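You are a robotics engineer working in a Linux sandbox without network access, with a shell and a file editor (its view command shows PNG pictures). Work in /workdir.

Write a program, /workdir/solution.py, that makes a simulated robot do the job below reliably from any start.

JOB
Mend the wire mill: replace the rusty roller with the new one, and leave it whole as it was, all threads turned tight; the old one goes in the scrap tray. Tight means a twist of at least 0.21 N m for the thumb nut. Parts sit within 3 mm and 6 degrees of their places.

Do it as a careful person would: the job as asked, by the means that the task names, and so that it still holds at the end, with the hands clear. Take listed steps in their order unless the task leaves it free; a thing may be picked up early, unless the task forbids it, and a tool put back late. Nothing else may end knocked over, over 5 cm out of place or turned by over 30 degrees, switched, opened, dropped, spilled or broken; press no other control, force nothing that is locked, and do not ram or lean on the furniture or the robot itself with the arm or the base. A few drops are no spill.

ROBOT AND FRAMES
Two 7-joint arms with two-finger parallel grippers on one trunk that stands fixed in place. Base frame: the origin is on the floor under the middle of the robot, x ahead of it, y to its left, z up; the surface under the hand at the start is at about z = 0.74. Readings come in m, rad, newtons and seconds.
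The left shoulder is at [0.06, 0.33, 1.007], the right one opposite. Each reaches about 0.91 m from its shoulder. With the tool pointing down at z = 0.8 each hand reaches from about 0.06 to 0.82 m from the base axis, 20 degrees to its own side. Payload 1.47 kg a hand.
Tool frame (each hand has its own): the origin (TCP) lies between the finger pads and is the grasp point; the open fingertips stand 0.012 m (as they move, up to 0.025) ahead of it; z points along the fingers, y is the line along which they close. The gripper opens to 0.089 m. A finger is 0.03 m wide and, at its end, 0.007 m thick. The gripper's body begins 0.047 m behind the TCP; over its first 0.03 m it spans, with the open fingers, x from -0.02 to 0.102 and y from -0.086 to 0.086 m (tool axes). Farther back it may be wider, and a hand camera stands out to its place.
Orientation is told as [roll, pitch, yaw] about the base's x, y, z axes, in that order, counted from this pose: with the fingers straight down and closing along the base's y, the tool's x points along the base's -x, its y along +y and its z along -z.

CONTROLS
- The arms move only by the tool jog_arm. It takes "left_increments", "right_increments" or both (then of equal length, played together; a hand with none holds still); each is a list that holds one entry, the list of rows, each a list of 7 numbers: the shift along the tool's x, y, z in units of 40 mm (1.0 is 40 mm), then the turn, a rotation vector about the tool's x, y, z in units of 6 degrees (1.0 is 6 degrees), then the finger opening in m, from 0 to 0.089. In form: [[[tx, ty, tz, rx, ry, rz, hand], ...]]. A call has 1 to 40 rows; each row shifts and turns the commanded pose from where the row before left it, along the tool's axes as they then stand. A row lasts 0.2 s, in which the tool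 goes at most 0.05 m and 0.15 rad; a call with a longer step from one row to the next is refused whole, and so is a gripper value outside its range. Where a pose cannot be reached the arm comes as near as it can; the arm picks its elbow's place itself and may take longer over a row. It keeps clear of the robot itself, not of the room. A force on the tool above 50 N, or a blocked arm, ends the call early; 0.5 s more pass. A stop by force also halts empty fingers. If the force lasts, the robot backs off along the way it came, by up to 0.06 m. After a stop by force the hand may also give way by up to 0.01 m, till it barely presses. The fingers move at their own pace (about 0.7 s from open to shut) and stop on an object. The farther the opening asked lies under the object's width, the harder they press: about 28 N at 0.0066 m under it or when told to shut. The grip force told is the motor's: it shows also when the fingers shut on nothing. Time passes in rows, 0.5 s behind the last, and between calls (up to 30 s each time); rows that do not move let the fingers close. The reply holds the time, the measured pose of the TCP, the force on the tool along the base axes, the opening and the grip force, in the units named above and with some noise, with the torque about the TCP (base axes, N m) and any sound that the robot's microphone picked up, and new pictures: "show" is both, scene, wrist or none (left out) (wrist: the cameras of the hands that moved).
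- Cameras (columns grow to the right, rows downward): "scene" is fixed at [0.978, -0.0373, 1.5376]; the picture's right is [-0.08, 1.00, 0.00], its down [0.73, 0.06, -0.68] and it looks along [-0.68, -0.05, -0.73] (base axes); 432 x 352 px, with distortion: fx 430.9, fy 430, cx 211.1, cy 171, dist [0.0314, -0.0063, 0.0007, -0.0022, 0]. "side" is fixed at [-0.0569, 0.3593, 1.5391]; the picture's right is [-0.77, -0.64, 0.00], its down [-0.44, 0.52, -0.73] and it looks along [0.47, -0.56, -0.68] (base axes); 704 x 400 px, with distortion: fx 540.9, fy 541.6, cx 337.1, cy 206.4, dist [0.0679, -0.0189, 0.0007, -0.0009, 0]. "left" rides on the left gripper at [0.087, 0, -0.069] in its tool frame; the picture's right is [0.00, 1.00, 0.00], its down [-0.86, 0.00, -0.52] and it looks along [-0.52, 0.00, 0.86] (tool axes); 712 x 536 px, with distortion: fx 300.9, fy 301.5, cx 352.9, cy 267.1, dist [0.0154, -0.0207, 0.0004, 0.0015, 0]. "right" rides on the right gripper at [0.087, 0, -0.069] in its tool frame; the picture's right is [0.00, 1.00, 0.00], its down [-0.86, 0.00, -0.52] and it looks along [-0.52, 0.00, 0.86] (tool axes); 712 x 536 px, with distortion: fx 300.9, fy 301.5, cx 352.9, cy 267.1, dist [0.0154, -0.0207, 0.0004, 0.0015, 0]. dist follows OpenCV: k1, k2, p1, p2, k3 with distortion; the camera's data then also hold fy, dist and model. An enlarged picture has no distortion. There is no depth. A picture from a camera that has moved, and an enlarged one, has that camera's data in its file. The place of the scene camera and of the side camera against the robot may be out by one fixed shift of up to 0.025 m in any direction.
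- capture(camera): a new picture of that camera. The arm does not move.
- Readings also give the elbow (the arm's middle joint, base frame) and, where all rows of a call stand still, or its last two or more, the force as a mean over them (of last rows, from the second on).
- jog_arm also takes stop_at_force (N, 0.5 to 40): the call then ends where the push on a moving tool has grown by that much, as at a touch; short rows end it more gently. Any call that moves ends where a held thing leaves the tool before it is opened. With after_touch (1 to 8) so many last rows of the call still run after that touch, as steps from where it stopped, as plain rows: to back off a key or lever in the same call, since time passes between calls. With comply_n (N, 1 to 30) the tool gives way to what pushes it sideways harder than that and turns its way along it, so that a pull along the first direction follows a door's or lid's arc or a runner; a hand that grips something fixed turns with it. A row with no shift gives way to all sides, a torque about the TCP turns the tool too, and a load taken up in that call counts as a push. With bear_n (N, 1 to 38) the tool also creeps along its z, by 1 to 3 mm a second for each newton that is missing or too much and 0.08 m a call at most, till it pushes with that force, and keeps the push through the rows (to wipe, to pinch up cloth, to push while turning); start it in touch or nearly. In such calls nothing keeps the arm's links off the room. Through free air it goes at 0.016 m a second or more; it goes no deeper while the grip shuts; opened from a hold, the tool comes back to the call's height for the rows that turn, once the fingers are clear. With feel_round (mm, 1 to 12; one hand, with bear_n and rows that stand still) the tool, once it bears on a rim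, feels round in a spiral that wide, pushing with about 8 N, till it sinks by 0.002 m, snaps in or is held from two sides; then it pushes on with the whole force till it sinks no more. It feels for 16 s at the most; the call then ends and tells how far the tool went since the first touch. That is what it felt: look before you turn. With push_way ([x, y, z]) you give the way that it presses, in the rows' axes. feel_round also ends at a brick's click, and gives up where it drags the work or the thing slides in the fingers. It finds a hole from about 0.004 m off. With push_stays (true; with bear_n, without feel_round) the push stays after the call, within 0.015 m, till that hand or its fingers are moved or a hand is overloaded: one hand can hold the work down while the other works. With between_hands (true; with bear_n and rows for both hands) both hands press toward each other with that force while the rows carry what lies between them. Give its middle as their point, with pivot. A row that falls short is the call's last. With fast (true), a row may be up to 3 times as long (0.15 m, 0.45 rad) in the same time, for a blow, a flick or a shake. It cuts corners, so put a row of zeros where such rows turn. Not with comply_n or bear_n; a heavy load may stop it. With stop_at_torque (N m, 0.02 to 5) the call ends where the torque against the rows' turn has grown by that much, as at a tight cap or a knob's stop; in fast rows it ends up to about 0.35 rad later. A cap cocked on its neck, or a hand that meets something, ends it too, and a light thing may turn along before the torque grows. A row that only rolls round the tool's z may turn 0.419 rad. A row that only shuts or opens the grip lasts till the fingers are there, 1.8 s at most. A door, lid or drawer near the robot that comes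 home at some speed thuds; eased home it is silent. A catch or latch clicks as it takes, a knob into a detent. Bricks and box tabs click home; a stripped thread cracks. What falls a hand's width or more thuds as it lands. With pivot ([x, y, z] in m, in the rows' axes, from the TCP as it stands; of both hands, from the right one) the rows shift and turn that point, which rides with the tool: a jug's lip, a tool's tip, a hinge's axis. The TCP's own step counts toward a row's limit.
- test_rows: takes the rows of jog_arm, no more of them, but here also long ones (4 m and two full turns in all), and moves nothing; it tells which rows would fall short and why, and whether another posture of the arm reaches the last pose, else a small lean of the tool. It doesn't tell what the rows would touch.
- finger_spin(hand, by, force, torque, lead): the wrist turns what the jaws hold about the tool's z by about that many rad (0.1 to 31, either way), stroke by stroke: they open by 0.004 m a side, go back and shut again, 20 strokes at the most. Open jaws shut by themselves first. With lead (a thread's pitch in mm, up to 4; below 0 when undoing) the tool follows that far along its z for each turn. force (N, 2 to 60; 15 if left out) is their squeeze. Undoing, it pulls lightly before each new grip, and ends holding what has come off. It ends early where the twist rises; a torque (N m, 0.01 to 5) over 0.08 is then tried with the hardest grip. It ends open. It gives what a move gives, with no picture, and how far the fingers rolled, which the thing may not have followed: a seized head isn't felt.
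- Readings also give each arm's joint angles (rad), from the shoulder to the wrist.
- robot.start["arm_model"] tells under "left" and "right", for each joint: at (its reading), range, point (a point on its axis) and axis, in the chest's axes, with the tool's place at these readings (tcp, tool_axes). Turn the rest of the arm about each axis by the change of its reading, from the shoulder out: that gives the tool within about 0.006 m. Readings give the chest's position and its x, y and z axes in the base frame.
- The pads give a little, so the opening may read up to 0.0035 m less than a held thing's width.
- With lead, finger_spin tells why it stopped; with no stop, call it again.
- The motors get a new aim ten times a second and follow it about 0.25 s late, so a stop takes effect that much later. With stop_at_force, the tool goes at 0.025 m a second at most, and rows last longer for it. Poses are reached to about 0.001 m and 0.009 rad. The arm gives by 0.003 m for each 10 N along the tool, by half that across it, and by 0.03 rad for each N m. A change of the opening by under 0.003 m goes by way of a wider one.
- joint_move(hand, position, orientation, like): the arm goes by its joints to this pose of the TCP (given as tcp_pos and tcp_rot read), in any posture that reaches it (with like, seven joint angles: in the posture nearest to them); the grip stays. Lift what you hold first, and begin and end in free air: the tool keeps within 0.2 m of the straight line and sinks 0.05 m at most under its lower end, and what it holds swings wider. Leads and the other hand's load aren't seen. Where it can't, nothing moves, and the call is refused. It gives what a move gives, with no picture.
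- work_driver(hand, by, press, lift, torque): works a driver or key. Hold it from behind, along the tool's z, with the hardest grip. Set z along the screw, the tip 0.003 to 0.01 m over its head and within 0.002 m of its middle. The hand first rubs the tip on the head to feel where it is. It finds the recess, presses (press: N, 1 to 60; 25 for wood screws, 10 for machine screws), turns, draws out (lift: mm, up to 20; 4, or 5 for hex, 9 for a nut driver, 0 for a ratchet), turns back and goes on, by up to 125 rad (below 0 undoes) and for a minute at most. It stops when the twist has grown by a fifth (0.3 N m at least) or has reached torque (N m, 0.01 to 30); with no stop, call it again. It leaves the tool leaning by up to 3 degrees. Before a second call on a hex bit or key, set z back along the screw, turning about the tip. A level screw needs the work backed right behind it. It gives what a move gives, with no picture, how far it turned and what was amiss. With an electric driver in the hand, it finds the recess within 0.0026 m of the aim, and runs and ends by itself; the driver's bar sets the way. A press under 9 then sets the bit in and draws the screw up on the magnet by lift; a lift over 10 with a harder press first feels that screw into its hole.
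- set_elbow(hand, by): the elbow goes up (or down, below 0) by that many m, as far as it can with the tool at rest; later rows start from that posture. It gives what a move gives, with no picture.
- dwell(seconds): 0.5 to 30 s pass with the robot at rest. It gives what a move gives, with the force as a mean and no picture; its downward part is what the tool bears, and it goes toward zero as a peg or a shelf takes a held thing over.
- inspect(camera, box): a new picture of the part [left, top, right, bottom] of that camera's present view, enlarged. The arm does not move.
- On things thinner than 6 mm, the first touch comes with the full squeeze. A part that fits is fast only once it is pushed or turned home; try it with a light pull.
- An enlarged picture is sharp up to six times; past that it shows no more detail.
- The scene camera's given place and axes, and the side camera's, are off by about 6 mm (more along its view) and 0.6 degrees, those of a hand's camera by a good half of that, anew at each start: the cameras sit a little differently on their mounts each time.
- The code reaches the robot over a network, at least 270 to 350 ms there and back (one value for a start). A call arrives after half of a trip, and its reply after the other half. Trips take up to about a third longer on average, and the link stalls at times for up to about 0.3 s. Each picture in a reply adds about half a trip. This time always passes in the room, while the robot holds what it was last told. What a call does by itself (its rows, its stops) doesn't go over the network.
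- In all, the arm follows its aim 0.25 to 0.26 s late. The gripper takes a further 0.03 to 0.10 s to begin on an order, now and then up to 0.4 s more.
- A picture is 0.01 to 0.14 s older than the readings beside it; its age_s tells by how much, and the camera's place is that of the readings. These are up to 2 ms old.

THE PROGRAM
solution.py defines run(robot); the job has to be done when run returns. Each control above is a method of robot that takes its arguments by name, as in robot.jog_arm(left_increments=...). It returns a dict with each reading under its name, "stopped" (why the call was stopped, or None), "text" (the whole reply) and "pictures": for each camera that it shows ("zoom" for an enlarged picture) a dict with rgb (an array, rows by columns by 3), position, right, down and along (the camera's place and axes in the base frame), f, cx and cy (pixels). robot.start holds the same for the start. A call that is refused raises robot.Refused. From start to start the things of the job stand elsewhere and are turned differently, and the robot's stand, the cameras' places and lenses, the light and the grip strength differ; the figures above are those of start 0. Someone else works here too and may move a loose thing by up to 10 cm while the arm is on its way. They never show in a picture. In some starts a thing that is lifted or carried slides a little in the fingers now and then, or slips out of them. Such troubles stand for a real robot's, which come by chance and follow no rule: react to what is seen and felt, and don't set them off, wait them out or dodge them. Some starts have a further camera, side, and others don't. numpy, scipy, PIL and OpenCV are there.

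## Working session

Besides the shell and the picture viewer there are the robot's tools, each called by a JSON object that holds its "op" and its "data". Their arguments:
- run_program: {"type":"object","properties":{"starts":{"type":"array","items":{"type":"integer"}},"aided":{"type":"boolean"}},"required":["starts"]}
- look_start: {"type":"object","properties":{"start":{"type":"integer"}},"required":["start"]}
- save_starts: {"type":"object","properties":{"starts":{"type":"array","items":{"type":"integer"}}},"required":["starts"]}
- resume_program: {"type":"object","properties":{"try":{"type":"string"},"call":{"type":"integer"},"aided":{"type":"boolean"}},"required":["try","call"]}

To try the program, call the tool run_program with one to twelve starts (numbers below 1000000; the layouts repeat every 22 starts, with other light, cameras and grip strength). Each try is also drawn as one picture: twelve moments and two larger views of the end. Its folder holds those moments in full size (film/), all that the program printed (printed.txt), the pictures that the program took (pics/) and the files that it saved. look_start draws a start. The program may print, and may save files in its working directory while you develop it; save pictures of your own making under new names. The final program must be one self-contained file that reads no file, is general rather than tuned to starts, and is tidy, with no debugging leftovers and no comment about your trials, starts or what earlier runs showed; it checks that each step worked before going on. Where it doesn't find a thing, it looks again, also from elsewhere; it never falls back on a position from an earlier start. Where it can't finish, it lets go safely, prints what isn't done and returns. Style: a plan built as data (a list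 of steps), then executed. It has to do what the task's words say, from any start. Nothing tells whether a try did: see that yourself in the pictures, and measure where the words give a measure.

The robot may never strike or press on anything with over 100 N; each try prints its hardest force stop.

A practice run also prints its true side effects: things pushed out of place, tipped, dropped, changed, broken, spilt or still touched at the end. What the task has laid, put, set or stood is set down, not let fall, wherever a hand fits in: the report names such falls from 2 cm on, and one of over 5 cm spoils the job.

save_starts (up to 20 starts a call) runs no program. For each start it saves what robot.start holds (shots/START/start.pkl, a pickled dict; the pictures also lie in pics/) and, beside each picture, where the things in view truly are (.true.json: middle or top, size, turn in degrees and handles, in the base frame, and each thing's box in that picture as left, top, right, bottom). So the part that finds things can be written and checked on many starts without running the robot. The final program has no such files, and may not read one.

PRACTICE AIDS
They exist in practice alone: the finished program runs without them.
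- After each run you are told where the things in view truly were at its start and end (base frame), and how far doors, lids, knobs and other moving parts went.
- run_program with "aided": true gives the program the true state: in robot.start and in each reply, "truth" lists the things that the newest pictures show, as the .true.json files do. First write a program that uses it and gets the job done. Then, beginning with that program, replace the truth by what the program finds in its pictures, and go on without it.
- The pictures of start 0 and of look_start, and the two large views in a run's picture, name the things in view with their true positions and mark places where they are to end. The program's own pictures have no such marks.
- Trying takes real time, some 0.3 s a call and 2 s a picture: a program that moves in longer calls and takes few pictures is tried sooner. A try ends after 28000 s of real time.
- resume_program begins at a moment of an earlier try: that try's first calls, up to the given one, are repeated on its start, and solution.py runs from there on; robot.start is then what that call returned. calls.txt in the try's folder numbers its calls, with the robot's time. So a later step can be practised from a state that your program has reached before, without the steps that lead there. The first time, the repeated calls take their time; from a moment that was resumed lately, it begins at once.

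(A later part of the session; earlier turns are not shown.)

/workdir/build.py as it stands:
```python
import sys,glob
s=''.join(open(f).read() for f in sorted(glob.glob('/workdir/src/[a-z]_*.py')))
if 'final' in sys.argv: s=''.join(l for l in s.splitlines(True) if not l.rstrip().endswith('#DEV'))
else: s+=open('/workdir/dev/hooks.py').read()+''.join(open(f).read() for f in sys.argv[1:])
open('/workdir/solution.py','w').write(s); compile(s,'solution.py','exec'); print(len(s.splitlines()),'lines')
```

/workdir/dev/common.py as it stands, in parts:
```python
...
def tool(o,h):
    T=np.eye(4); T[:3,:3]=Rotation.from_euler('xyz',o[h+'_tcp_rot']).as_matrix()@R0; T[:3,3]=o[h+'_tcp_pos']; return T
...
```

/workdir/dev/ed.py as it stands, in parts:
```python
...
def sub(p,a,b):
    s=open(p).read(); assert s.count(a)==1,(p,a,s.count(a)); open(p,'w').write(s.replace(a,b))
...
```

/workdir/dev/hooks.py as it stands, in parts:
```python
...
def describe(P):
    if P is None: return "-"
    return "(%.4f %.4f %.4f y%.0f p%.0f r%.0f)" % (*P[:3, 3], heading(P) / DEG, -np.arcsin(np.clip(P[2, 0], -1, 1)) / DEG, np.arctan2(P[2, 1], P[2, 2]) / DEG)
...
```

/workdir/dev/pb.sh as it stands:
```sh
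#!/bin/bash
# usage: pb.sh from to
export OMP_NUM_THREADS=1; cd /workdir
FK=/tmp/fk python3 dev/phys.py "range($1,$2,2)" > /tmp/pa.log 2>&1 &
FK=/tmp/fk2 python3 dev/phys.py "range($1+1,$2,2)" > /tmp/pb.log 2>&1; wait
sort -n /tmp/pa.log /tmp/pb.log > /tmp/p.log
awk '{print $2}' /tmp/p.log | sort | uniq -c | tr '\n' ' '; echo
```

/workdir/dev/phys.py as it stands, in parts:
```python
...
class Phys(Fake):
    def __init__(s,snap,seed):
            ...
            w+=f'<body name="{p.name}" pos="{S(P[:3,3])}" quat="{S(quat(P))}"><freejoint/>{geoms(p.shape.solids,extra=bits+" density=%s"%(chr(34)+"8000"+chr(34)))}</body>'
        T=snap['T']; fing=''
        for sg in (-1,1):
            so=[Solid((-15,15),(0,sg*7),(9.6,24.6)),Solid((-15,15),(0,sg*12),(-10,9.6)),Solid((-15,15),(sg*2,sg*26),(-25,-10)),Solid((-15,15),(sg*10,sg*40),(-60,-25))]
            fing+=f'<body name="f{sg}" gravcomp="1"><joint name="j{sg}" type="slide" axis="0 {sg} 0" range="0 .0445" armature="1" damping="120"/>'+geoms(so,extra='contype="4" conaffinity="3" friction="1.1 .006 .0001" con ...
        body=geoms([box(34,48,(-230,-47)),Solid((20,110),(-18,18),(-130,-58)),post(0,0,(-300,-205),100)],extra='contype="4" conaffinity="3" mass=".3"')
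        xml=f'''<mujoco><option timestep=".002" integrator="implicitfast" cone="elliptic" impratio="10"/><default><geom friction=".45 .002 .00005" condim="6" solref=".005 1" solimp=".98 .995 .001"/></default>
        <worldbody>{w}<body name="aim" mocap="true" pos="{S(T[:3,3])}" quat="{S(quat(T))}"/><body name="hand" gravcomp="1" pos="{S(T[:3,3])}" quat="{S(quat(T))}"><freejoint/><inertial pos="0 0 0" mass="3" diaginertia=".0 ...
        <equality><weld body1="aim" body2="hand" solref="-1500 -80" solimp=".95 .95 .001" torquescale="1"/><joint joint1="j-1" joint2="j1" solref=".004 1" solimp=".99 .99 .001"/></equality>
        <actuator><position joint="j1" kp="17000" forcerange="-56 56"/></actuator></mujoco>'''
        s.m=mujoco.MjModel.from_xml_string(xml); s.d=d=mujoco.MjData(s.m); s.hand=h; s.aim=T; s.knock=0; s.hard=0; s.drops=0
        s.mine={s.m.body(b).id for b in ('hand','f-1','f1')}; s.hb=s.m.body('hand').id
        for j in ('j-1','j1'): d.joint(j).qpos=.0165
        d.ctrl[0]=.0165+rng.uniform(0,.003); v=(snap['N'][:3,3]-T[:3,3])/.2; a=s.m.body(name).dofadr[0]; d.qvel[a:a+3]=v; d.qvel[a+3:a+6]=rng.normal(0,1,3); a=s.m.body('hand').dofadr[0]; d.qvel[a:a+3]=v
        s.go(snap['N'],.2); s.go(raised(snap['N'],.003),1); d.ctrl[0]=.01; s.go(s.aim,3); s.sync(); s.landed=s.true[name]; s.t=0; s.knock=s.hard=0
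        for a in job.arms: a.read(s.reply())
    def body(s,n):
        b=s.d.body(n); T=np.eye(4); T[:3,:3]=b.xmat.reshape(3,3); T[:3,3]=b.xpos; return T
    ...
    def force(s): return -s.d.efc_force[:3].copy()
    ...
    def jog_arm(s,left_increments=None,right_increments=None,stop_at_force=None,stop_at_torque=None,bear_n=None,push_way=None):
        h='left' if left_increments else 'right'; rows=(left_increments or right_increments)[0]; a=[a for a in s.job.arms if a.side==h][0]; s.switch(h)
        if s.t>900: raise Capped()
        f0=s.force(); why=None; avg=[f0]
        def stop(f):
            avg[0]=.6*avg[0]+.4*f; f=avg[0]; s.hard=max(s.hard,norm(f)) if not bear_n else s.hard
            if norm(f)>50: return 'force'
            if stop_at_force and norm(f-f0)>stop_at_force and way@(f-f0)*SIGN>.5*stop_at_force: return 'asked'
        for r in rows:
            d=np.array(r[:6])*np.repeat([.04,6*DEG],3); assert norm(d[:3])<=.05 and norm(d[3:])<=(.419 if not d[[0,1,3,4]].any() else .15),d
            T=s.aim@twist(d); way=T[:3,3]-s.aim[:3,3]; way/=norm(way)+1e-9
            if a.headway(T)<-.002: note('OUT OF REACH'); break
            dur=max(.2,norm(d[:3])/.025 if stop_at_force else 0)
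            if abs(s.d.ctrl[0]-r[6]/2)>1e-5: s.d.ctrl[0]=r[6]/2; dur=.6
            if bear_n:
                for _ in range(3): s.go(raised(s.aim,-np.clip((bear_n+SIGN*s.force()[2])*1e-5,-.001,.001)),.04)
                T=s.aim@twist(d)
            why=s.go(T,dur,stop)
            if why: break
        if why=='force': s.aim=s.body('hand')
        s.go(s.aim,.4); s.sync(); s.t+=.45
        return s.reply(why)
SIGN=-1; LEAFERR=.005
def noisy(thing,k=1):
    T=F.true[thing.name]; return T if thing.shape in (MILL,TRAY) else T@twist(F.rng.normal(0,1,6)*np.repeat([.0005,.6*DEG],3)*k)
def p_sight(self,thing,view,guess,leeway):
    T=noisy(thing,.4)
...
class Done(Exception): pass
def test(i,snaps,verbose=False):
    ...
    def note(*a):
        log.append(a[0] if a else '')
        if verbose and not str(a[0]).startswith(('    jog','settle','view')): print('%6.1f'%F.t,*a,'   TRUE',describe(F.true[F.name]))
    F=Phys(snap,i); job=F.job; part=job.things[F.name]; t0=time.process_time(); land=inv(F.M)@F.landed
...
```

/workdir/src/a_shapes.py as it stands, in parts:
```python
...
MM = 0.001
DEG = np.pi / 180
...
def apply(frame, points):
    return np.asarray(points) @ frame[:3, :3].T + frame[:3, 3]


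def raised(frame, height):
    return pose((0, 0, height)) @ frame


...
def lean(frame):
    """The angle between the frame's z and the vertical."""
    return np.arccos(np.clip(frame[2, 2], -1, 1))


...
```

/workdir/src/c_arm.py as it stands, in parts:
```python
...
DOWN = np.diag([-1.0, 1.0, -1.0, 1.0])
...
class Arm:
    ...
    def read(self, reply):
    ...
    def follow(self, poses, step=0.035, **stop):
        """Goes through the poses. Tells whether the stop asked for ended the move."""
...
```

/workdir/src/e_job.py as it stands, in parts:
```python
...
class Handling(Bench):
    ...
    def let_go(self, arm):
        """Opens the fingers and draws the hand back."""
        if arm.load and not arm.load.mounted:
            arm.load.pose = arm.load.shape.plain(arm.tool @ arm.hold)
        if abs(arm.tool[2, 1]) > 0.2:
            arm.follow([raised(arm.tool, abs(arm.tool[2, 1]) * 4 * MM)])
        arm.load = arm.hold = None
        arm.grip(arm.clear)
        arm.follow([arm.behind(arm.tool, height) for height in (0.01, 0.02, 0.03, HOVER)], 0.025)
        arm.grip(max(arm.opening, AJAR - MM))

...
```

```bash
cd /workdir && ls /tmp/snaps* && cat /tmp/p.log | cut -c1-170 && OMP_NUM_THREADS=1 python3 dev/phys.py "[1]" v 2>&1 | cut -c1-220 | head -30
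```

```text
/tmp/snaps.pkla
/tmp/snaps.pklb
0 ok L15 s9 crank-s (  76   -2 148) lean   0 t 37 parks 0 drags 0 hard 2 cpu 7
1 FAIL L20 s6 new rol (-187  -70  15) lean   0 t 102 parks 7 drags 0 hard 65 cpu 22 the right arm was stopped: force
2 ok L15 s6 new rol (  -1    1  75) lean   0 t 8 parks 0 drags 0 hard 4 cpu 1
3 FAIL L15 s1 crank-s ( -89   62  16) lean  90 t 196 parks 2 drags 7 hard 66 cpu 38 the left arm was stopped: force
4 FAIL L11 s3 bridge ( -76 -131  10) lean   0 t 97 parks 7 drags 0 hard 82 cpu 15 the left arm was stopped: force
5 FAIL L7 s10 other n (-183   62   6) lean 180 t 9 parks 0 drags 0 hard 5 cpu 35 no hand can get at the #
6 FAIL L18 s9 crank-s ( -58  130  12) lean 152 t 29 parks 0 drags 1 hard 55 cpu 30 the left arm was stopped: force no hand can get at the #
7 floor L19 s9 crank-s ( 174   63 -43320) lean  90 t 0 parks 0 drags 0 hard 0 cpu 0
8 FAIL L11 s1 crank-s (  52 -114  16) lean  90 t 101 parks 8 drags 0 hard 57 cpu 18 the right arm was stopped: force
9 FAIL L18 s5 rusty r (  16  -69  15) lean   0 t 111 parks 7 drags 0 hard 62 cpu 24 the right arm was stopped: force
10 FAIL L13 s3 bridge (  -5 -110  10) lean   0 t 98 parks 7 drags 0 hard 70 cpu 15 the right arm was stopped: force
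11 FAIL L4 s10 other n (-124   -4   6) lean 180 t 253 parks 8 drags 0 hard 61 cpu 36 the left arm was stopped: force
12 FAIL L5 s7 grooved (  -2 -103  15) lean   0 t 98 parks 7 drags 0 hard 60 cpu 18 the left arm was stopped: force
13 FAIL L17 s9 crank-s (  76  -84   6) lean 180 t 181 parks 8 drags 0 hard 68 cpu 31 the right arm was stopped: force
14 FAIL L6 s4 grooved (-261   53  15) lean   0 t 107 parks 7 drags 0 hard 66 cpu 21 the left arm was stopped: force
15 FAIL L19 s7 grooved ( -79  -89  18) lean   3 t 137 parks 7 drags 0 hard 65 cpu 26 the right arm was stopped: force
16 floor L3 s1 crank-s (-446 -114 -1432) lean 111 t 0 parks 0 drags 0 hard 0 cpu 0
17 FAIL L11 s6 new rol (-197  -42  15) lean   0 t 114 parks 7 drags 0 hard 60 cpu 22 the left arm was stopped: force
18 FAIL L17 s9 crank-s (  81  -69  11) lean   0 t 98 parks 8 drags 0 hard 64 cpu 29 the right arm was stopped: force
19 FAIL L5 s3 bridge (-123  130  10) lean   0 t 182 parks 6 drags 0 hard 93 cpu 26 the left arm was stopped: force
20 ok L17 s9 crank-s (  72  -99  11) lean   0 t 30 parks 0 drags 0 hard 5 cpu 6
21 FAIL L12 s9 crank-s (  82 -107   6) lean 180 t 110 parks 8 drags 0 hard 58 cpu 19 the right arm was stopped: force
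22 ok L13 s2 other n (  -2   88  11) lean   0 t 45 parks 0 drags 0 hard 4 cpu 9
23 FAIL L0 s8 bridge (  15  -52  82) lean  51 t 99 parks 7 drags 0 hard 62 cpu 16 the right arm was stopped: force
24 FAIL L16 s6 new rol (-201  -65  15) lean   0 t 125 parks 6 drags 0 hard 66 cpu 23 the right arm was stopped: force
25 FAIL L1 s3 bridge (  -7  -69  16) lean  90 t 152 parks 0 drags 7 hard 67 cpu 35 the left arm was stopped: force the right arm was stopped: force
26 FAIL L17 s2 other n ( -42 -124   6) lean 180 t 369 parks 8 drags 0 hard 54 cpu 54 the right arm was stopped: force
27 ok L0 s1 crank-s ( 195   64  11) lean   0 t 43 parks 0 drags 0 hard 6 cpu 5
28 ok L7 s9 crank-s ( 101 -110  11) lean   0 t 52 parks 0 drags 0 hard 4 cpu 9
29 FAIL L19 s8 bridge (-193    8  10) lean   0 t 117 parks 7 drags 0 hard 88 cpu 18 the right arm was stopped: force
30 FAIL L4 s4 grooved (  -3    1 124) lean  30 t 98 parks 7 drags 0 hard 66 cpu 16 the left arm was stopped: force
31 FAIL L3 s4 grooved ( -56  132  15) lean  89 t 167 parks 2 drags 5 hard 65 cpu 63 the left arm was stopped: force
32 FAIL L17 s6 new rol (-124   13  15) lean   0 t 133 parks 8 drags 0 hard 66 cpu 38 the left arm was stopped: force
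33 FAIL L17 s6 new rol (-164   37  15) lean   0 t 107 parks 7 drags 0 hard 60 cpu 22 the right arm was stopped: force
34 FAIL L2 s5 rusty r ( 147  -73  36) lean  10 t 94 parks 7 drags 0 hard 64 cpu 21 the right arm was stopped: force
35 FAIL L4 s3 bridge (  -9 -117  10) lean   0 t 88 parks 8 drags 0 hard 97 cpu 14 the left arm was stopped: force
36 FAIL L16 s6 new rol (-164  -40  15) lean   0 t 121 parks 7 drags 0 hard 64 cpu 21 the right arm was stopped: force
37 FAIL L6 s6 new rol ( -77 -140  15) lean   0 t 100 parks 8 drags 0 hard 67 cpu 27 the left arm was stopped: force
38 held L10 s7 grooved (  -2    1 124) lean  14 t 0 parks 0 drags 0 hard 0 cpu 0
39 FAIL L21 s6 new rol (-171 -134  15) lean  88 t 223 parks 8 drags 0 hard 60 cpu 46 the left arm was stopped: force
40 FAIL L3 s6 new rol (   0   -0  96) lean  18 t 118 parks 5 drags 0 hard 67 cpu 24 the left arm was stopped: force
42 FAIL L2 s9 crank-s (  94   -7 151) lean  53 t 113 parks 8 drags 0 hard 62 cpu 24 the right arm was stopped: force
44 ok L7 s9 crank-s ( 103  -98  11) lean   0 t 42 parks 0 drags 0 hard 5 cpu 6
46 ok L1 s2 other n ( -81  114  11) lean   0 t 43 parks 0 drags 0 hard 6 cpu 7
48 ok L4 s10 other n (-215   10  11) lean   0 t 30 parks 0 drags 0 hard 6 cpu 5
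50 FAIL L13 s5 rusty r (   8   10 126) lean  54 t 113 parks 6 drags 0 hard 55 cpu 26 the right arm was stopped: force
52 FAIL L21 s4 grooved (-203  -19  15) lean   0 t 103 parks 7 drags 0 hard 61 cpu 19 the left arm was stopped: force
54 FAIL L14 s1 crank-s (  44   80  11) lean   0 t 12 parks 0 drags 0 hard 2 cpu 34 no hand can get at the #
56 ok L16 s2 other n (-150  -72  11) lean   0 t 47 parks 0 drags 0 hard 4 cpu 7
58 FAIL L1 s5 rusty r (   2   -7 129) lean  22 t 104 parks 7 drags 0 hard 67 cpu 19 the right arm was stopped: force
   3.3 travel right lack 0.0000 rows 11 top 1.050 [30. 27. 39. 37.] [0.402 0.244 1.05  1.396]    TRUE (0.4497 -0.2325 0.7553 y-23 p0 r0)
   7.6 way new roller ('right', 'cost 1.04', np.True_, np.float64(0.047), '(0.4504 -0.2324 0.7718 y156 p0 r0)')    TRUE (0.4497 -0.2325 0.7553 y-23 p0 r0)
   7.6 travel right lack 0.0000 rows 12 top 1.050 [31. 43. 25. 37.] [0.402 0.245 0.847 2.481]    TRUE (0.4497 -0.2325 0.7553 y-23 p0 r0)
  13.8 way new roller ('right', 'cost 0.05', np.True_, np.float64(0.047), '(0.4494 -0.2329 0.7718 y156 p-0 r0)')    TRUE (0.4497 -0.2325 0.7553 y-23 p0 r0)
  19.4 travel right lack 0.0000 rows 11 top 0.932 [28. 40. 45. 45.] [ 0.469 -0.193  0.901  1.764]    TRUE (0.4497 -0.2330 0.7554 y-24 p-0 r-0)
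  23.7 hold new roller 0.90 [   0.26    -0.005   16.414    0.409   -0.22  -179.348]    TRUE (0.5201 -0.4203 0.8844 y-90 p0 r-0)
  32.5 TROUBLE the right arm was stopped: force    TRUE (0.5200 -0.4201 0.8153 y-89 p0 r0)
  36.2 hold new roller 0.90 [   0.01    -0.038   15.892    0.18    -0.793 -179.982]    TRUE (0.5200 -0.4200 0.8748 y-89 p0 r-0)
  36.2 spot new roller (-0.1850 -0.1100 0.0153 y1 p0 r0) (0.4098 -0.2350 0.7712 y91 p0 r-1)    TRUE (0.5200 -0.4200 0.8748 y-89 p0 r-0)
  36.2 travel right lack 0.0000 rows 12 top 0.932 [28. 40. 35. 39.] [0.363 0.265 0.811 1.317]    TRUE (0.5200 -0.4200 0.8748 y-89 p0 r-0)
  40.4 hold new roller 0.90 [  0.125  -0.186  15.943  -0.397   0.791 179.984]    TRUE (0.4100 -0.2353 0.7952 y-89 p0 r0)
  45.4 TROUBLE the right arm was stopped: force    TRUE (0.4099 -0.2353 0.7553 y-89 p0 r0)
  45.9 hold new roller 0.90 [   0.514   -0.057   14.888   -0.135   -1.012 -179.974]    TRUE (0.4099 -0.2353 0.7553 y-89 p0 r0)
  45.9 spot new roller (-0.1850 -0.1100 0.0153 y61 p-0 r-0) (0.4095 -0.2350 0.7702 y151 p-0 r-1)    TRUE (0.4099 -0.2353 0.7553 y-89 p0 r0)
  45.9 travel right lack 0.0000 rows 11 top 0.810 [17. 18. 18. 26.] [0.362 0.266 0.81  2.364]    TRUE (0.4099 -0.2353 0.7553 y-89 p0 r0)
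  49.6 hold new roller 0.90 [   0.414    0.015   15.138   -0.364   -0.486 -179.97 ]    TRUE (0.4098 -0.2350 0.7951 y-29 p0 r0)
  54.6 TROUBLE the right arm was stopped: force    TRUE (0.4099 -0.2351 0.7553 y-29 p0 r-0)
  55.1 hold new roller 0.90 [  0.351   0.134  13.882   0.031   0.428 179.992]    TRUE (0.4099 -0.2351 0.7553 y-29 p0 r-0)
  55.1 spot new roller (-0.1850 -0.1100 0.0153 y121 p-0 r0) (0.4097 -0.2351 0.7692 y-149 p-0 r-0)    TRUE (0.4099 -0.2351 0.7553 y-29 p0 r-0)
  55.1 travel right lack 0.0000 rows 11 top 0.809 [17. 18. 18. 23.] [0.362 0.265 0.809 3.411]    TRUE (0.4099 -0.2351 0.7553 y-29 p0 r-0)
  58.9 hold new roller 0.90 [   0.492    0.164   14.031   -0.094   -0.486 -179.901]    TRUE (0.4100 -0.2349 0.7952 y31 p-0 r0)
  63.8 TROUBLE the right arm was stopped: force    TRUE (0.4098 -0.2349 0.7553 y31 p0 r0)
  64.3 hold new roller 0.90 [  0.287   0.041  13.57    0.542   0.318 179.798]    TRUE (0.4098 -0.2349 0.7553 y31 p0 r0)
  64.3 spot new roller (-0.1850 -0.1100 0.0153 y-179 p-0 r0) (0.4100 -0.2352 0.7689 y-89 p-0 r-0)    TRUE (0.4098 -0.2349 0.7553 y31 p0 r0)
  64.3 travel right lack 0.0000 rows 11 top 0.809 [17. 18. 18. 23.] [0.363 0.264 0.809 4.461]    TRUE (0.4098 -0.2349 0.7553 y31 p0 r0)
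  68.1 hold new roller 0.90 [   0.418   -0.144   13.543    0.034    0.323 -179.858]    TRUE (0.4100 -0.2349 0.7952 y91 p0 r-0)
  73.1 TROUBLE the right arm was stopped: force    TRUE (0.4102 -0.2351 0.7553 y91 p0 r-0)
  73.6 hold new roller 0.90 [   0.418    0.185   11.705   -0.39     0.706 -179.81 ]    TRUE (0.4102 -0.2351 0.7553 y91 p0 r-0)
  73.6 spot new roller (-0.2000 -0.0350 0.0153 y-179 p-0 r0) (0.4847 -0.2204 0.7670 y-89 p-0 r0)    TRUE (0.4102 -0.2351 0.7553 y91 p0 r-0)
  73.6 travel right lack 0.0000 rows 6 top 0.807 [ 8. 10. 10. 10.] [0.439 0.253 0.807 4.478]    TRUE (0.4102 -0.2351 0.7553 y91 p0 r-0)
```

```bash
cd /workdir && sed -i 's/^SIGN=-1;/SIGN=1;/' dev/phys.py && timeout 560 dev/pb.sh 0 50; grep -v ' ok ' /tmp/p.log | cut -c1-200; echo; grep ' ok ' /tmp/p.log | cut -c1-170 | awk '$0!~/parks 0 drags 0/'
```

```text
      5 FAIL       2 floor       1 held      42 ok 
5 FAIL L7 s10 other n (-183   62   6) lean 180 t 9 parks 0 drags 0 hard 5 cpu 35 no hand can get at the #
6 FAIL L18 s9 crank-s ( -58  130  12) lean 152 t 94 parks 0 drags 4 hard 80 cpu 50 the left arm was stopped: force no hand can get at the #
7 floor L19 s9 crank-s ( 174   63 -43320) lean  90 t 0 parks 0 drags 0 hard 0 cpu 0
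16 floor L3 s1 crank-s (-446 -114 -1432) lean 111 t 0 parks 0 drags 0 hard 0 cpu 0
25 FAIL L1 s3 bridge (  -7  -69  16) lean  90 t 197 parks 0 drags 8 hard 108 cpu 44 the left arm was stopped: force the right arm was stopped: force
31 FAIL L3 s4 grooved ( -56  132  15) lean  89 t 225 parks 0 drags 9 hard 30 cpu 89 the left arm was stopped: force the right arm was stopped: force
38 held L10 s7 grooved (  -2    1 124) lean  14 t 0 parks 0 drags 0 hard 0 cpu 0
41 FAIL L7 s8 bridge (   7  -42  34) lean  58 t 76 parks 0 drags 3 hard 22 cpu 20 no hand can get at the #

3 ok L15 s1 crank-s ( -89   62  16) lean  90 t 452 parks 1 drags 13 hard 45 cpu 79 the # is not to be caught
8 ok L11 s1 crank-s (  52 -114  16) lean  90 t 78 parks 1 drags 0 hard 57 cpu 13 the right arm was stopped: force
11 ok L4 s10 other n (-124   -4   6) lean 180 t 127 parks 2 drags 0 hard 59 cpu 19 the left arm was stopped: force
13 ok L17 s9 crank-s (  76  -84   6) lean 180 t 180 parks 2 drags 0 hard 58 cpu 31 the right arm was stopped: force
18 ok L17 s9 crank-s (  81  -69  11) lean   0 t 57 parks 1 drags 0 hard 23 cpu 21
21 ok L12 s9 crank-s (  82 -107   6) lean 180 t 105 parks 2 drags 0 hard 59 cpu 21 the right arm was stopped: force
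26 ok L17 s2 other n ( -42 -124   6) lean 180 t 170 parks 2 drags 0 hard 60 cpu 28 the right arm was stopped: force
30 ok L4 s4 grooved (  -3    1 124) lean  30 t 88 parks 1 drags 0 hard 51 cpu 15 the left arm was stopped: force
32 ok L17 s6 new rol (-124   13  15) lean   0 t 88 parks 1 drags 0 hard 26 cpu 26
35 ok L4 s3 bridge (  -9 -117  10) lean   0 t 52 parks 1 drags 0 hard 30 cpu 6
37 ok L6 s6 new rol ( -77 -140  15) lean   0 t 60 parks 1 drags 0 hard 17 cpu 16
39 ok L21 s6 new rol (-171 -134  15) lean  88 t 139 parks 1 drags 0 hard 39 cpu 28
42 ok L2 s9 crank-s (  94   -7 151) lean  53 t 67 parks 1 drags 0 hard 24 cpu 13
47 ok L4 s1 crank-s (-157   82  15) lean  90 t 98 parks 1 drags 0 hard 51 cpu 16 the left arm was stopped: force
```

```bash
cd /workdir && python3 - <<'E'
exec(open('/workdir/dev/ed.py').read())
P='/workdir/dev/phys.py'
sub(P,"""        if why=='force': s.aim=s.body('hand')""","""        if why=='force':
            c6=np.zeros(6); L=[]
            for k,c in enumerate(s.d.contact):
                mujoco.mj_contactForce(s.m,s.d,k,c6)
                if c6[0]>12: L.append((*[s.m.body(s.m.geom_bodyid[g]).name+':'+(s.m.geom(g).name or str(g)) for g in c.geom],round(c6[0]),(apply(inv(s.M),c.pos)*1e3).round().tolist()))
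            note('FORCE',s.force().round(),'rows',len(rows),'stop',stop_at_force,bear_n,'row',(d/np.repeat([MM,DEG],3)).round(1),L[:4],sys._getframe(2).f_code.co_name,sys._getframe(3).f_code.co_name,sys._getframe(4).f_code.co_name)
            s.aim=s.body('hand')""")
sub(P,"""'   TRUE',describe(F.true[F.name]))""","""'  T',describe(inv(F.M)@F.true[F.name]).replace('0.','.'))""")
sub(P,"('    jog','settle','view')","('    jog','settle','view','travel')")
E
cat dev/ed.py; OMP_NUM_THREADS=1 python3 dev/phys.py "[8,11,30,47]" v 2>&1 | grep -B4 -A1 FORCE | sed 's/np.float64//g;s/np.True_/True/;s/np.False_/False/' | cut -c1-330
```

```text
A,B,C,D,J=['/workdir/src/'+n+'.py' for n in ('a_shapes','b_vision','c_arm','d_bench','e_job')]
def sub(p,a,b):
    s=open(p).read(); assert s.count(a)==1,(p,a,s.count(a)); open(p,'w').write(s.replace(a,b))
def span(p,a,z,b):
    s=open(p).read(); assert s.count(a)==1,(p,a,s.count(a)); i=s.index(a); j=s.index(z,i); open(p,'w').write(s[:i]+b+s[j:])
  34.2 hold crank-side nut 0.90 [ -1.044   0.089  15.796 -67.909 -69.754  68.644]   T (.0511 -.1161 .0166 y-118 p-43 r90)
  34.2 spot crank-side nut (0.0550 -0.1100 0.0148 y-118 p-0 r45) (0.6287 0.0143 0.7668 y-73 p45 r2)   T (.0511 -.1161 .0166 y-118 p-43 r90)
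  37.3 hold crank-side nut 0.90 [ -1.347  -0.217  16.306 -68.77  -69.909  68.387]   T (.0550 -.1101 .0548 y-85 p-28 r37)
  42.3 lowered True (0.6262 0.0244 0.7557 y-163 p-0 r45) 0.8   T (.0553 -.1098 .0162 y-85 p-28 r36)
  42.3 FORCE [-53. -11. -49.] rows 1 stop None None row [0. 0. 0. 0. 0. 0.] [('world:table', 'f-1:50', 49, [48.0, -131.0, -0.0])] grip let_go park   T (.0553 -.1098 .0162 y-85 p-28 r36)
  43.1 TROUBLE the right arm was stopped: force   T (.0648 -.1137 .0110 y-75 p0 r0)
--
  33.6 hold other nut 0.90 [ -10.407    0.214   23.091 -142.127   39.469  -75.313]   T (-.1243 -.0043 .0062 y-155 p-0 r-180)
  33.6 spot other nut (-0.2150 0.0400 0.0155 y-61 p-60 r90) (0.5707 0.2763 0.7688 y118 p-34 r1)   T (-.1243 -.0043 .0062 y-155 p-0 r-180)
  47.7 hold other nut 0.90 [ -10.644    0.129   23.156 -142.527   38.671  -75.795]   T (-.2154 .0400 .0554 y-61 p-63 r90)
  52.6 lowered True (0.5600 0.2950 0.7556 y-151 p-60 r90) 0.1   T (-.2152 .0400 .0155 y-61 p-63 r90)
  52.6 FORCE [ 47.  26. -59.] rows 1 stop None None row [0. 0. 0. 0. 0. 0.] [('world:table', 'f-1:50', 59, [-208.0, 70.0, -0.0])] grip let_go park   T (-.2152 .0400 .0155 y-61 p-63 r90)
  53.5 TROUBLE the left arm was stopped: force   T (-.2151 .0397 .0155 y-61 p-62 r90)
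--
 124.9 hold other nut 0.90 [   0.489   -0.298   16.457   -0.657    0.198 -150.107]   T (-.0792 .0000 .1754 y90 p-0 r0)
11 ok L4 s10 other n (-124   -4   6) lean 180 t 127 parks 2 drags 0 hard 59 cpu 17 the left arm was stopped: force
   6.2 way grooved roller ('left', 'cost 4.48', False, (0.047), '(0.5218 0.0821 0.8813 y90 p-0 r0)')   T (-.0035 .0011 .1240 y-0 p-0 r-30)
  10.6 way grooved roller ('left', 'cost 3.52', False, (0.047), '(0.5215 0.0834 0.8804 y89 p0 r-1)')   T (-.0035 .0011 .1240 y-0 p-0 r-30)
  15.7 FORCE [ 56.  -4. -19.] rows 1 stop None None row [0. 0. 0. 0. 0. 0.] [('grooved roller:30', 'world:13', 21, [-39.0, 12.0, 114.0]), ('grooved roller:30', 'world:13', 21, [-37.0, 12.0, 114.0]), ('grooved roller:30', 'f1:54', 18, [-19.0, -14.0, 124.0]), ('grooved roller:30', 'f1:54', 18, [-19.0, -14.0, 124.0])] grip pick tak
  16.5 TROUBLE the left arm was stopped: force   T (-.0035 .0011 .1240 y-0 p0 r-31)
--
  33.0 hold crank-side nut 0.90 [ -2.471   0.333  16.777 -26.373  27.331 -87.528]   T (-.1555 .0794 .0165 y-53 p45 r90)
  33.0 spot crank-side nut (-0.2000 0.0400 0.0110 y-53 p-0 r0) (0.5673 0.2711 0.7635 y126 p-34 r1)   T (-.1555 .0794 .0165 y-53 p45 r90)
  45.9 hold crank-side nut 0.90 [ -2.358   0.183  17.317 -26.894  26.695 -87.341]   T (-.2003 .0402 .0508 y-98 p-1 r0)
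  50.5 lowered True (0.5601 0.2801 0.7558 y-143 p-0 r-0) 4.8   T (-.2000 .0402 .0161 y-98 p-0 r-0)
  50.5 FORCE [-43. -31. -49.] rows 1 stop None None row [0. 0. 0. 0. 0. 0.] [('world:table', 'f1:54', 49, [-178.0, 28.0, -0.0])] grip let_go park   T (-.2000 .0402 .0161 y-98 p-0 r-0)
  51.4 TROUBLE the left arm was stopped: force   T (-.2002 .0402 .0110 y-98 p0 r0)
```

```bash
cd /workdir && cat > /tmp/cal.py <<'E'
import mujoco, numpy as np
for k,b,ts in ((1500,80,1),(900,60,1),(900,60,.3),(900,60,3)):
  xml=f'''<mujoco><option timestep=".002" integrator="implicitfast"/><worldbody><body name="aim" mocap="true"/><body name="hand" gravcomp="1"><freejoint/><inertial pos="0 0 0" mass="3.9" diaginertia=".05 .05 .03"/></body></worldbody><equality><weld body1="aim" body2="hand" solref="-{k} -{b}" solimp=".5 .5 .001" torquescale="{ts}"/></equality></mujoco>'''
  m=mujoco.MjModel.from_xml_string(xml); d=mujoco.MjData(m); d.xfrc_applied[2]=[10,0,0,0,1,0]; mujoco.mj_step(m,d,1000); print(k,ts,d.qpos[0]*1e3,2*d.qpos[5],d.efc_force[:6])
E
python3 /tmp/cal.py
```

```text
1500 1 0.854700854700854 0.032596922400753556 [ 1.00000000e+01 -0.00000000e+00  3.66909656e-31 -0.00000000e+00
  2.00026569e+00 -0.00000000e+00]
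900 1 1.424501424501423 0.054341049714122125 [ 1.00000000e+01 -0.00000000e+00  1.30037606e-27 -0.00000000e+00
  2.00073865e+00 -0.00000000e+00]
900 0.3 1.424501424501423 0.7283249910479578 [ 1.00000000e+01 -0.00000000e+00  9.75683498e-26 -0.00000000e+00
  7.87203570e+00 -0.00000000e+00]
900 3 1.424501424501423 0.0060356927797117705 [ 1.00000000e+01  6.18432901e-50  1.07212188e-29 -5.83463510e-17
  6.66669702e-01 -2.12790135e-17]
```

```bash
cd /workdir && python3 - <<'E'
exec(open('/workdir/dev/ed.py').read())
P='/workdir/dev/phys.py'
sub(P,'solref="-1500 -80" solimp=".95 .95 .001" torquescale="1"','solref="-700 -45" solimp=".5 .5 .001" torquescale="1.5"')
sub(P,"(bear_n+SIGN*s.force()[2])*1e-5","(bear_n+SIGN*s.force()[2])*6e-5")
sub(J,"""        if abs(arm.tool[2, 1]) > 0.2:
            arm.follow([raised(arm.tool, abs(arm.tool[2, 1]) * 4 * MM)])
""","""        if lean(arm.tool @ DOWN) > 12 * DEG:
            arm.follow([raised(arm.tool, (1.5 + 4 * abs(arm.tool[2, 1])) * MM)])
""")
E
python3 build.py; OMP_NUM_THREADS=1 python3 dev/phys.py "[3,25]" v 2>&1 | sed 's/np.float64//g;s/np.True_/True/;s/np.False_/False/' | grep -v "way.*None" | cut -c1-300 | head -70
```

```text
1998 lines
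  12.0 drag crank-side nut left cost 1.23 (0.6404 0.2517 0.7985 y120 p40 r0) [-0.019  0.046  0.   ]   T (-.0890 .0621 .0155 y153 p-27 r-90)
  42.7 drag crank-side nut left cost 1.95 (0.6376 0.2639 0.7966 y150 p40 r0) [-0.019  0.046  0.   ]   T (-.1010 .0680 .0155 y154 p22 r-90)
  66.5 way crank-side nut ('left', 'cost 11.93', False, (0.041), '(0.6431 0.2620 0.7787 y-154 p13 r31)')   T (-.0931 .0641 .0155 y154 p-10 r-90)
  78.9 drag crank-side nut left cost 5.43 (0.6438 0.2523 0.7985 y120 p40 r0) [-0.019  0.046  0.   ]   T (-.0890 .0620 .0155 y154 p-27 r-90)
 110.7 drag crank-side nut left cost 6.46 (0.6393 0.2634 0.7997 y120 p40 r0) [-0.046  0.019  0.   ]   T (-.0985 .0669 .0155 y154 p13 r-90)
 141.4 way crank-side nut ('left', 'cost 20.53', False, (0.048), '(0.6190 0.2599 0.7788 y-85 p-30 r21)')   T (-.1081 .0490 .0143 y171 p39 r176)
 149.4 way crank-side nut ('left', 'cost 19.43', False, (0.048), '(0.6156 0.2596 0.7779 y-85 p-30 r22)')   T (-.1081 .0489 .0143 y171 p39 r176)
 157.5 hold crank-side nut 0.90 [  5.697   0.165  24.536 -89.135 155.059  -5.086]   T (-.1072 .0513 .0224 y171 p39 r175)
 157.5 spot crank-side nut (-0.1700 0.0700 0.0058 y86 p-0 r180) (0.5964 0.3052 0.7700 y-79 p3 r-2)   T (-.1072 .0513 .0224 y171 p39 r175)
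 173.8 hold crank-side nut 0.90 [  6.343   0.03   24.869 -88.77  154.777  -2.246]   T (-.1701 .0699 .0458 y173 p-1 r-178)
 178.8 lowered True (0.5943 0.3117 0.7456 y41 p-0 r180) -0.2   T (-.1695 .0696 .0059 y173 p-0 r-180)
 182.6 way crank-side nut ('left', 'cost 14.50', False, (0.048), '(0.5885 0.3189 0.7680 y138 p56 r-0)')   T (-.1695 .0696 .0058 y173 p0 r180)
 201.5 way crank-side nut ('left', 'cost 13.52', False, (0.048), '(0.5892 0.3183 0.7680 y135 p56 r-0)')   T (-.1695 .0696 .0058 y173 p0 r180)
 208.5 hold crank-side nut 0.90 [-12.917   0.199  19.269 158.076   0.564  84.151]   T (-.1695 .0710 .0064 y173 p-0 r-180)
 208.5 spot crank-side nut (-0.2300 0.0550 0.0152 y15 p-90 r153) (0.5597 0.3326 0.7640 y150 p-34 r-1)   T (-.1695 .0710 .0064 y173 p-0 r-180)
 234.8 hold crank-side nut 0.90 [-12.927   0.17   19.282 158.441   1.012  84.17 ]   T (-.2301 .0552 .0554 y14 p-84 r-91)
 239.2 lowered True (0.5413 0.3436 0.7603 y-30 p-90 r-80) 5.1   T (-.2301 .0552 .0203 y15 p-84 r-89)
 244.0 way crank-side nut ('left', 'cost 7.23', False, (0.048), '(0.5332 0.3487 0.7703 y149 p32 r-0)')   T (-.2302 .0554 .0155 y15 p-83 r-90)
 280.6 way crank-side nut ('left', 'cost 6.43', False, (0.048), '(0.5333 0.3544 0.7715 y149 p32 r-0)')   T (-.2312 .0593 .0155 y15 p-68 r-90)
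 287.4 hold crank-side nut 0.90 [  2.073  -0.031  19.691 -44.565  45.188 -80.384]   T (-.2313 .0602 .0157 y14 p-67 r-90)
 287.4 spot crank-side nut (-0.2450 0.0400 0.0128 y-137 p0 r15) (0.5199 0.3317 0.7687 y89 p-43 r0)   T (-.2313 .0602 .0157 y14 p-67 r-90)
 335.6 hold crank-side nut 0.90 [  2.385   0.26   19.901 -44.297  44.995 -80.674]   T (-.2451 .0401 .0522 y-22 p-14 r-6)
 340.5 lowered True (0.5201 0.3436 0.7532 y178 p0 r16) 0.6   T (-.2450 .0404 .0130 y-22 p-15 r-6)
 345.4 way crank-side nut ('left', 'cost 1.28', True, (0.048), '(0.5220 0.3392 0.7675 y141 p-0 r-0)')   T (-.2421 .0376 .0110 y-23 p-0 r0)
 402.9 way crank-side nut ('left', 'cost 0.29', True, (0.048), '(0.5202 0.3391 0.7675 y143 p-0 r-0)')   T (-.2421 .0376 .0110 y-23 p-0 r0)
 474.9 hold crank-side nut 0.90 [  -0.349   -0.235   16.375   -0.117   -0.413 -149.812]   T (.0751 -.0020 .1755 y105 p-0 r0)
3 ok L15 s1 crank-s ( -89   62  16) lean  90 t 476 parks 3 drags 4 hard 9 cpu 71
   8.0 way bridge ('left', 'cost 13.91', False, (0.022), '(0.5449 0.0826 0.7734 y143 p45 r-0)')   T (-.0068 -.0731 .0160 y8 p-0 r-90)
  14.2 way bridge ('left', 'cost 12.58', False, (0.022), '(0.5445 0.0817 0.7700 y143 p45 r-0)')   T (-.0068 -.0731 .0160 y8 p-0 r-90)
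  22.8 hold bridge 0.90 [ 15.227  -2.013  35.506 -42.232 100.771 100.476]   T (-.0073 -.0699 .0330 y8 p1 r-90)
  22.8 spot bridge (-0.0200 -0.1100 0.0947 y53 p90 r83) (0.5369 0.0281 0.8707 y98 p-45 r-0)   T (-.0073 -.0699 .0330 y8 p1 r-90)
  27.7 hold bridge 0.90 [ 14.935  -1.842  35.868 -42.174 100.377 100.637]   T (-.0208 -.1102 .1346 y53 p89 r-36)
  32.8 lowered True (0.5371 0.0424 0.8349 y8 p90 r39) 0.1   T (-.0197 -.1100 .0947 y53 p90 r126)
  35.7 OUT OF REACH   T (-.0197 -.1101 .0947 y53 p90 r0)
  36.6 TROUBLE the left arm fell short of its aim   T (-.0197 -.1101 .0947 y53 p90 r-0)
  36.6 way bridge ('right', 'cost 12.62', False, (0.029), '(0.5390 0.0289 0.8441 y-82 p56 r0)')   T (-.0197 -.1101 .0947 y53 p90 r-0)
  51.8 way bridge ('right', 'cost 10.60', False, (0.029), '(0.5383 0.0297 0.8439 y-84 p56 r0)')   T (-.0195 -.1099 .0947 y53 p90 r0)
  58.9 hold bridge 0.90 [ -0.934  -0.142  15.309  87.441  26.432 -26.366]   T (-.0197 -.1103 .0947 y51 p90 r-13)
  58.9 spot bridge (-0.0200 -0.1100 0.0947 y-9 p90 r-2) (0.5273 0.0351 0.8440 y-144 p56 r0)   T (-.0197 -.1103 .0947 y51 p90 r-13)
  62.6 hold bridge 0.90 [ -1.009  -0.118  15.54   86.966  26.595 -26.554]   T (-.0200 -.1097 .1334 y-9 p90 r-6)
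  67.6 lowered True (0.5372 0.0424 0.8344 y-54 p90 r57) -0.3   T (-.0199 -.1097 .0947 y-9 p90 r156)
  73.9 way bridge ('right', 'cost 7.87', False, (0.049), '(0.5452 0.0309 0.8439 y-53 p56 r0)')   T (-.0199 -.1097 .0947 y-9 p90 r0)
  80.1 way bridge ('right', 'cost 6.88', False, (0.049), '(0.5450 0.0316 0.8439 y-52 p56 r-0)')   T (-.0199 -.1097 .0947 y-9 p90 r0)
  86.1 hold bridge 0.90 [-0.079 -0.251 15.986 -0.613 33.864  0.418]   T (-.0199 -.1099 .0947 y-8 p90 r103)
  86.1 spot bridge (-0.0200 -0.1250 0.0100 y-8 p-0 r0) (0.5214 0.0392 0.7632 y-53 p-34 r-1)   T (-.0199 -.1099 .0947 y-8 p90 r103)
  90.6 hold bridge 0.90 [-0.291 -0.384 16.587 -0.224 33.526 -0.54 ]   T (-.0197 -.1253 .0485 y-8 p0 r-1)
  95.2 lowered True (0.5266 0.0317 0.7551 y-53 p-0 r0) 5.1   T (-.0201 -.1246 .0154 y-9 p1 r0)
 100.1 way bridge ('left', 'cost 1.86', True, (0.049), '(0.5272 0.0310 0.7665 y126 p-0 r0)')   T (-.0202 -.1246 .0100 y-9 p-0 r0)
 115.9 way bridge ('left', 'cost -0.14', True, (0.049), '(0.5271 0.0314 0.7665 y125 p0 r0)')   T (-.0202 -.1246 .0100 y-9 p-0 r0)
 124.8 hold bridge 0.90 [ -0.88   -0.204  16.338  -0.228   0.193 179.487]   T (-.0002 -.0000 .1651 y0 p-0 r-0)
 130.9 put in [ 0.013 -0.107 -0.66  -0.124 -0.145  0.014]   T (-.0000 -.0001 .1309 y-0 p-0 r0)
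25 ok L1 s3 bridge (  -7  -73  16) lean  90 t 135 parks 3 drags 0 hard 9 cpu 22 the left arm fell short of its aim
```

```bash
cd /workdir && cat dev/common.py dev/replay.py dev/cases.py dev/evalp.py dev/drops.py dev/leaf.py; ls runs | tail -30 | tr '\n' ' '
```

```text
import sys,json,glob,pickle,time,os
def source(names):
    return ''.join(open(f).read() for n in names for f in sorted(glob.glob(f'/workdir/src/{n}_*.py')))
exec(compile(source(os.environ.get('MODS','ab')),'src','exec'))
np.set_printoptions(suppress=True,linewidth=170,precision=3)
from tr import truth,start
R0=np.diag([-1.,1.,-1.])
def tool(o,h):
    T=np.eye(4); T[:3,:3]=Rotation.from_euler('xyz',o[h+'_tcp_rot']).as_matrix()@R0; T[:3,3]=o[h+'_tcp_pos']; return T
def start_view(st,h): return View(st['pictures'][h],np.zeros(6),(tool(st,h),gripper(round(st[h+'_gripper_width']*1e3))))
def file_view(path,w,mount=np.zeros(6)):
    d=json.load(open(path.replace('.png','.json'))); d['rgb']=cv2.imread(path)[:,:,::-1].copy()
    v=View(d,mount,None); C=np.eye(4); a=np.arcsin(.518); C[:3]=np.c_[[0,1,0],[-np.cos(a),0,-np.sin(a)],[-np.sin(a),0,np.cos(a)],[.087,0,-.069]]
    v.hand=(v.reported@inv(C),gripper(w)); return v
def draw(v,items,scale=1):
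    im=cv2.resize(np.ascontiguousarray(v.rgb[:,:,::-1]),None,fx=scale,fy=scale,interpolation=cv2.INTER_CUBIC)
    for solids,T,bl in items:
        for u in v.outline(solids,T,bl).pixels: cv2.circle(im,tuple(int(a) for a in ((u+.5)*scale-.5)*16),13,(0,255,0),-1,cv2.LINE_AA,4)
    return im
def tile(ims,cols,path):
    h=max(i.shape[0] for i in ims); w=max(i.shape[1] for i in ims)
    ims=[cv2.copyMakeBorder(i,0,h-i.shape[0],0,w-i.shape[1],cv2.BORDER_CONSTANT) for i in ims]
    while len(ims)%cols: ims.append(ims[0]*0)
    cv2.imwrite(path,np.vstack([np.hstack(ims[i:i+cols]) for i in range(0,len(ims),cols)]))
SEATS=[(roller('rust'),(0,0,75.2)),(roller('dark'),(0,0,105.6)),(BRIDGE,(0,0,130.5)),(NUT,(79,0,147.5)),(NUT,(-79,0,147.5))]
def whole(n=5): return MILL.solids+[s.shifted(np.array(o)*MM) for sh,o in SEATS[:n] for s in sh.solids]
"""rebuilds the bench's state at a saved view of a run"""
import os,sys; sys.path.insert(0,'/workdir/dev'); os.environ['MODS']='abcde'
exec(open('/workdir/dev/common.py').read())
QUIET=[True]
def note(*a):
    if not QUIET[0] and (QUIET[0] is not None or 'sight' not in a[0]): print(*a)
def note_view(*a): pass
def note_map(*a): pass
exec('def describe'+open('/workdir/dev/hooks.py').read().split('def describe')[1].split('def _truth')[0])
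class R:
    def __init__(s): s.start=start(0)
_c={}
def load(run):
    if run not in _c:
        V=pickle.load(open(f'/workdir/runs/{run}/views.pkl','rb')); pics=sorted(glob.glob(f'/workdir/runs/{run}/pics/*.json'),key=lambda p:int(os.path.basename(p).split('_')[0]))
        pics=[p for p in pics if not os.path.basename(p).startswith('000') and 'true' not in p]; assert len(pics)==len(V),(len(pics),len(V))
        for v,p in zip(V,pics): v['path']=p.replace('.json','.png')
        _c[run]=V
    return _c[run]
def state(run,k):
    v=load(run)[k]; job=Job(R()); view=file_view(v['path'],round(v['width']*1e3),v['mount']); view.hand=(v['tool'],view.hand[1])
    for n,(P,m,f) in v['things'].items(): t=job.things[n]; t.pose,t.mounted,t.fell_at=P,m,f
    arm=[a for a in job.arms if a.side==v['side']][0]; arm.tool=v['tool']; arm.load=v['load'] and job.things[v['load']]; arm.hold=v['hold']; job.busy=job.fitter=arm
    return job,view,v
TN={'bridge':'mill bridge','crank-side nut':'thumb nut','other nut':'thumb nut'}
def truths(v,name): return [t for t in v['truth'] or [] if t['name']==TN.get(name,name)]
"""the fallen parts of the saved runs, with every view that shows them before they were touched"""
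exec(open('/workdir/dev/drops.py').read().split("if __name__")[0])
def true_poses(t,shape):
    """the poses that agree with a truth record (its tilt has no direction)"""
    out=[]
    for az in ([0] if t['tilt'] in (0,) else range(0,360,15) if t['tilt']!=180 else [0]):
        Rm=Rotation.from_rotvec(np.array([np.cos(az*DEG),np.sin(az*DEG),0])*t['tilt']*DEG).as_matrix(); T=np.eye(4); T[:3,:3]=Rm
        T=pose(yaw=t['yaw']*DEG-np.arctan2(T[1,0],T[0,0]))@T; T[:3,3]=t['centre']
        mid=(shape.skin.max(0)+shape.skin.min(0))/2; out.append(T@pose(-mid))
    return out
def all_cases(batches):
    out=[]
    for b in batches:
      for run in sorted((os.path.basename(p) for p in glob.glob(f'/workdir/runs/{b}_*')),key=lambda s:int(s.split('start')[1])):
        L,V,E=episodes(run)
        for name,i,k in E:
            if k is None: continue
            j,t=landed(V,k,name)
            if not t: continue
            ks=[]
            for q in range(k,len(V)):
                if V[q]['load'] or V[q]['things'][name][2] is None or any(norm(np.array(u['centre'])-t['centre'])>.004 for u in truths(V[q],name) if TN.get(name)!='thumb nut') or len(ks)>=6: break
                ks.append(q)
            out.append((run,name,t,ks))
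    return out
"""scores the search for fallen parts on saved views"""
exec(open('/workdir/dev/cases.py').read())
def check(run,name,t,k,verbose=False):
    job,view,v=state(run,k); part=job.things[name]; centre=part.fell_at if part.fell_at is not None else np.array(t['centre'][:2]); part.pose=None; part.mounted=False; part.fell_at=centre; QUIET[0]=None if verbose else True
    t0=time.process_time(); f=job.search(part,[view],centre,.35); dt=time.process_time()-t0
    if f.pose is None: return 'none          ',f,view,job
    mid=(part.shape.skin.max(0)+part.shape.skin.min(0))/2; e=norm(apply(f.pose,mid)-t['centre'])*1e3; l=lean(f.pose)/DEG; tl=t['tilt']
    if 'roller' in name: l,tl=min(l,180-l),min(tl,180-tl)
    dy=0 if part.shape is NUT else abs(wrap((heading(f.pose)-t['yaw']*DEG)*part.shape.order))/part.shape.order/DEG
    return '%.2f e%-3.0f l%-3.0f%s%s'%(f.score,min(e,999),l,'y' if dy>8 else ' ','*' if f.score>FOUND and (e>7 or abs(l-tl)>25 or dy>8) else ' '),f,view,job
if __name__=='__main__':
  cases=all_cases(sys.argv[1].split(',')); t0=time.time()
  for i,(run,name,t,ks) in enumerate(cases):
    if len(sys.argv)>2 and i not in eval(sys.argv[2]): continue
    ks=[k for k in ks if any(norm(np.array(u['centre'])-t['centre'])<.004 for u in truths(load(run)[k],name))][:3]
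    print('%2d'%i,run[4:].ljust(8),name[:7].ljust(7),'z%3.0f t%3d |'%(t['centre'][2]*1e3-740,t['tilt']),*[str(k).rjust(3)+': '+check(run,name,t,k,len(sys.argv)>3)[0] for k in ks],flush=True)
  print('time',time.time()-t0)
"""lists the falls of a batch: where they landed and what followed"""
exec(open('/workdir/dev/replay.py').read())
import re
def episodes(run):
    L=open(f'/workdir/runs/{run}/log.txt').read().split('\n'); V=load(run); out=[]
    for i,l in enumerate(L):
        m=re.search(r'TROUBLE .* the ((?:[\w-]+ )?\w+) slipped out',l)
        if m:
            name=m.group(1).replace('the ',''); name=name if name in V[0]['things'] else name.split()[-1]
            call=int(l.split('#')[1].split()[0]); ks=[k for k,v in enumerate(V) if v['call']>call]
            out.append((name,i,ks[0] if ks else None))
    return L,V,out
def landed(V,k,name):
    others=[P for n,(P,m,f) in V[k]['things'].items() if n!=name and P is not None and TN.get(n,n)==TN.get(name,name)]
    for j in range(k,min(k+6,len(V))):
        for t in truths(V[j],name):
            if all(norm(P[:3,3]-t['centre'])>.015 for P in others): return j,t
    return k,None
if __name__=='__main__':
  ims=[]
  for run in sorted((os.path.basename(p) for p in glob.glob(f'/workdir/runs/{sys.argv[1]}_*')),key=lambda s:int(s.split('start')[1])):
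    L,V,E=episodes(run)
    for name,i,k in E:
        if k is None: continue
        j,t=landed(V,k,name); M=V[k]['things']['mill'][0]
        s=next((l for l in L[i:] if ' search ' in l and '0.00 -' not in l),'').split('search')[-1]
        print(len(ims),run,k,name,t and (t['centre'],'mill-frame',(apply(inv(M),t['centre'])*1e3).round().tolist(),round(wrap(t['yaw']*DEG-heading(M))/DEG),t['tilt']),'|',s)
        job,view,v=state(run,j); c=view.project(np.array([t['centre'] if t else M[:3,3]]),[])[0][0]
        im=cv2.getRectSubPix(view.rgb[:,:,::-1].copy(),(150,150),tuple(map(float,c))); im=cv2.resize(im,None,fx=1.6,fy=1.6,interpolation=cv2.INTER_CUBIC)
        cv2.putText(im,f'{len(ims)} {run[4:]} {name}',(2,12),0,.42,(0,255,255),1); ims.append(im)
  tile(ims,6,'/workdir/v/a.png')
from geo0 import *
v=View(load('../runs/003_start9/pics/002_left.png')); T=pose([.804,.056,.74],np.radians(-103))
a=np.radians(27); xs=np.arange(-.24,.24,.001); ss=np.arange(.33,-.03,-.001); X,S=np.meshgrid(xs,ss)
P=np.stack([X,-.0945+S*np.sin(a),S*np.cos(a)],-1); im=sample(v.rgb,v.project(ap(T,P)))[:,:,::-1].copy()
cv2.rectangle(im,(30,33),(450,330),(0,255,0),1)
for x in range(40,480,50): cv2.putText(im,str(x-240),(x-10,355),0,.35,(0,0,255))
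for y in range(30,331,50): cv2.putText(im,str(330-y),(0,y+4),0,.35,(0,0,255))
d=pickle.load(open('../shots/19/start.pkl','rb')); v=View(d['pictures']['right']); T=pose([.358,-.139,.764],np.radians(95))
X,Y=np.meshgrid(np.arange(-.12,.12,.0005),np.arange(.09,-.09,-.0005)); im2=sample(v.rgb,v.project(ap(T,np.stack([X,Y,X*0],-1))))[:360,:480,::-1].copy()
cv2.rectangle(im2,(70,85),(410,275),(0,255,0),1)
cv2.imwrite('../v/a.png',cv2.resize(np.hstack([im[:360],im2]),None,fx=1.5,fy=1.5))
016_start32 016_start33 016_start34 016_start35 016_start36 016_start39 016_start41 017_start24 018_start24 019_start33 020_start0 020_start11 020_start3 021_start0 021_start11 021_start16 021_start3 022_start1 022_start10 022_start12 022_start13 022_start14 022_start17 022_start2 022_start4 022_start5 022_start6 022_start7 022_start8 023_start11 
```

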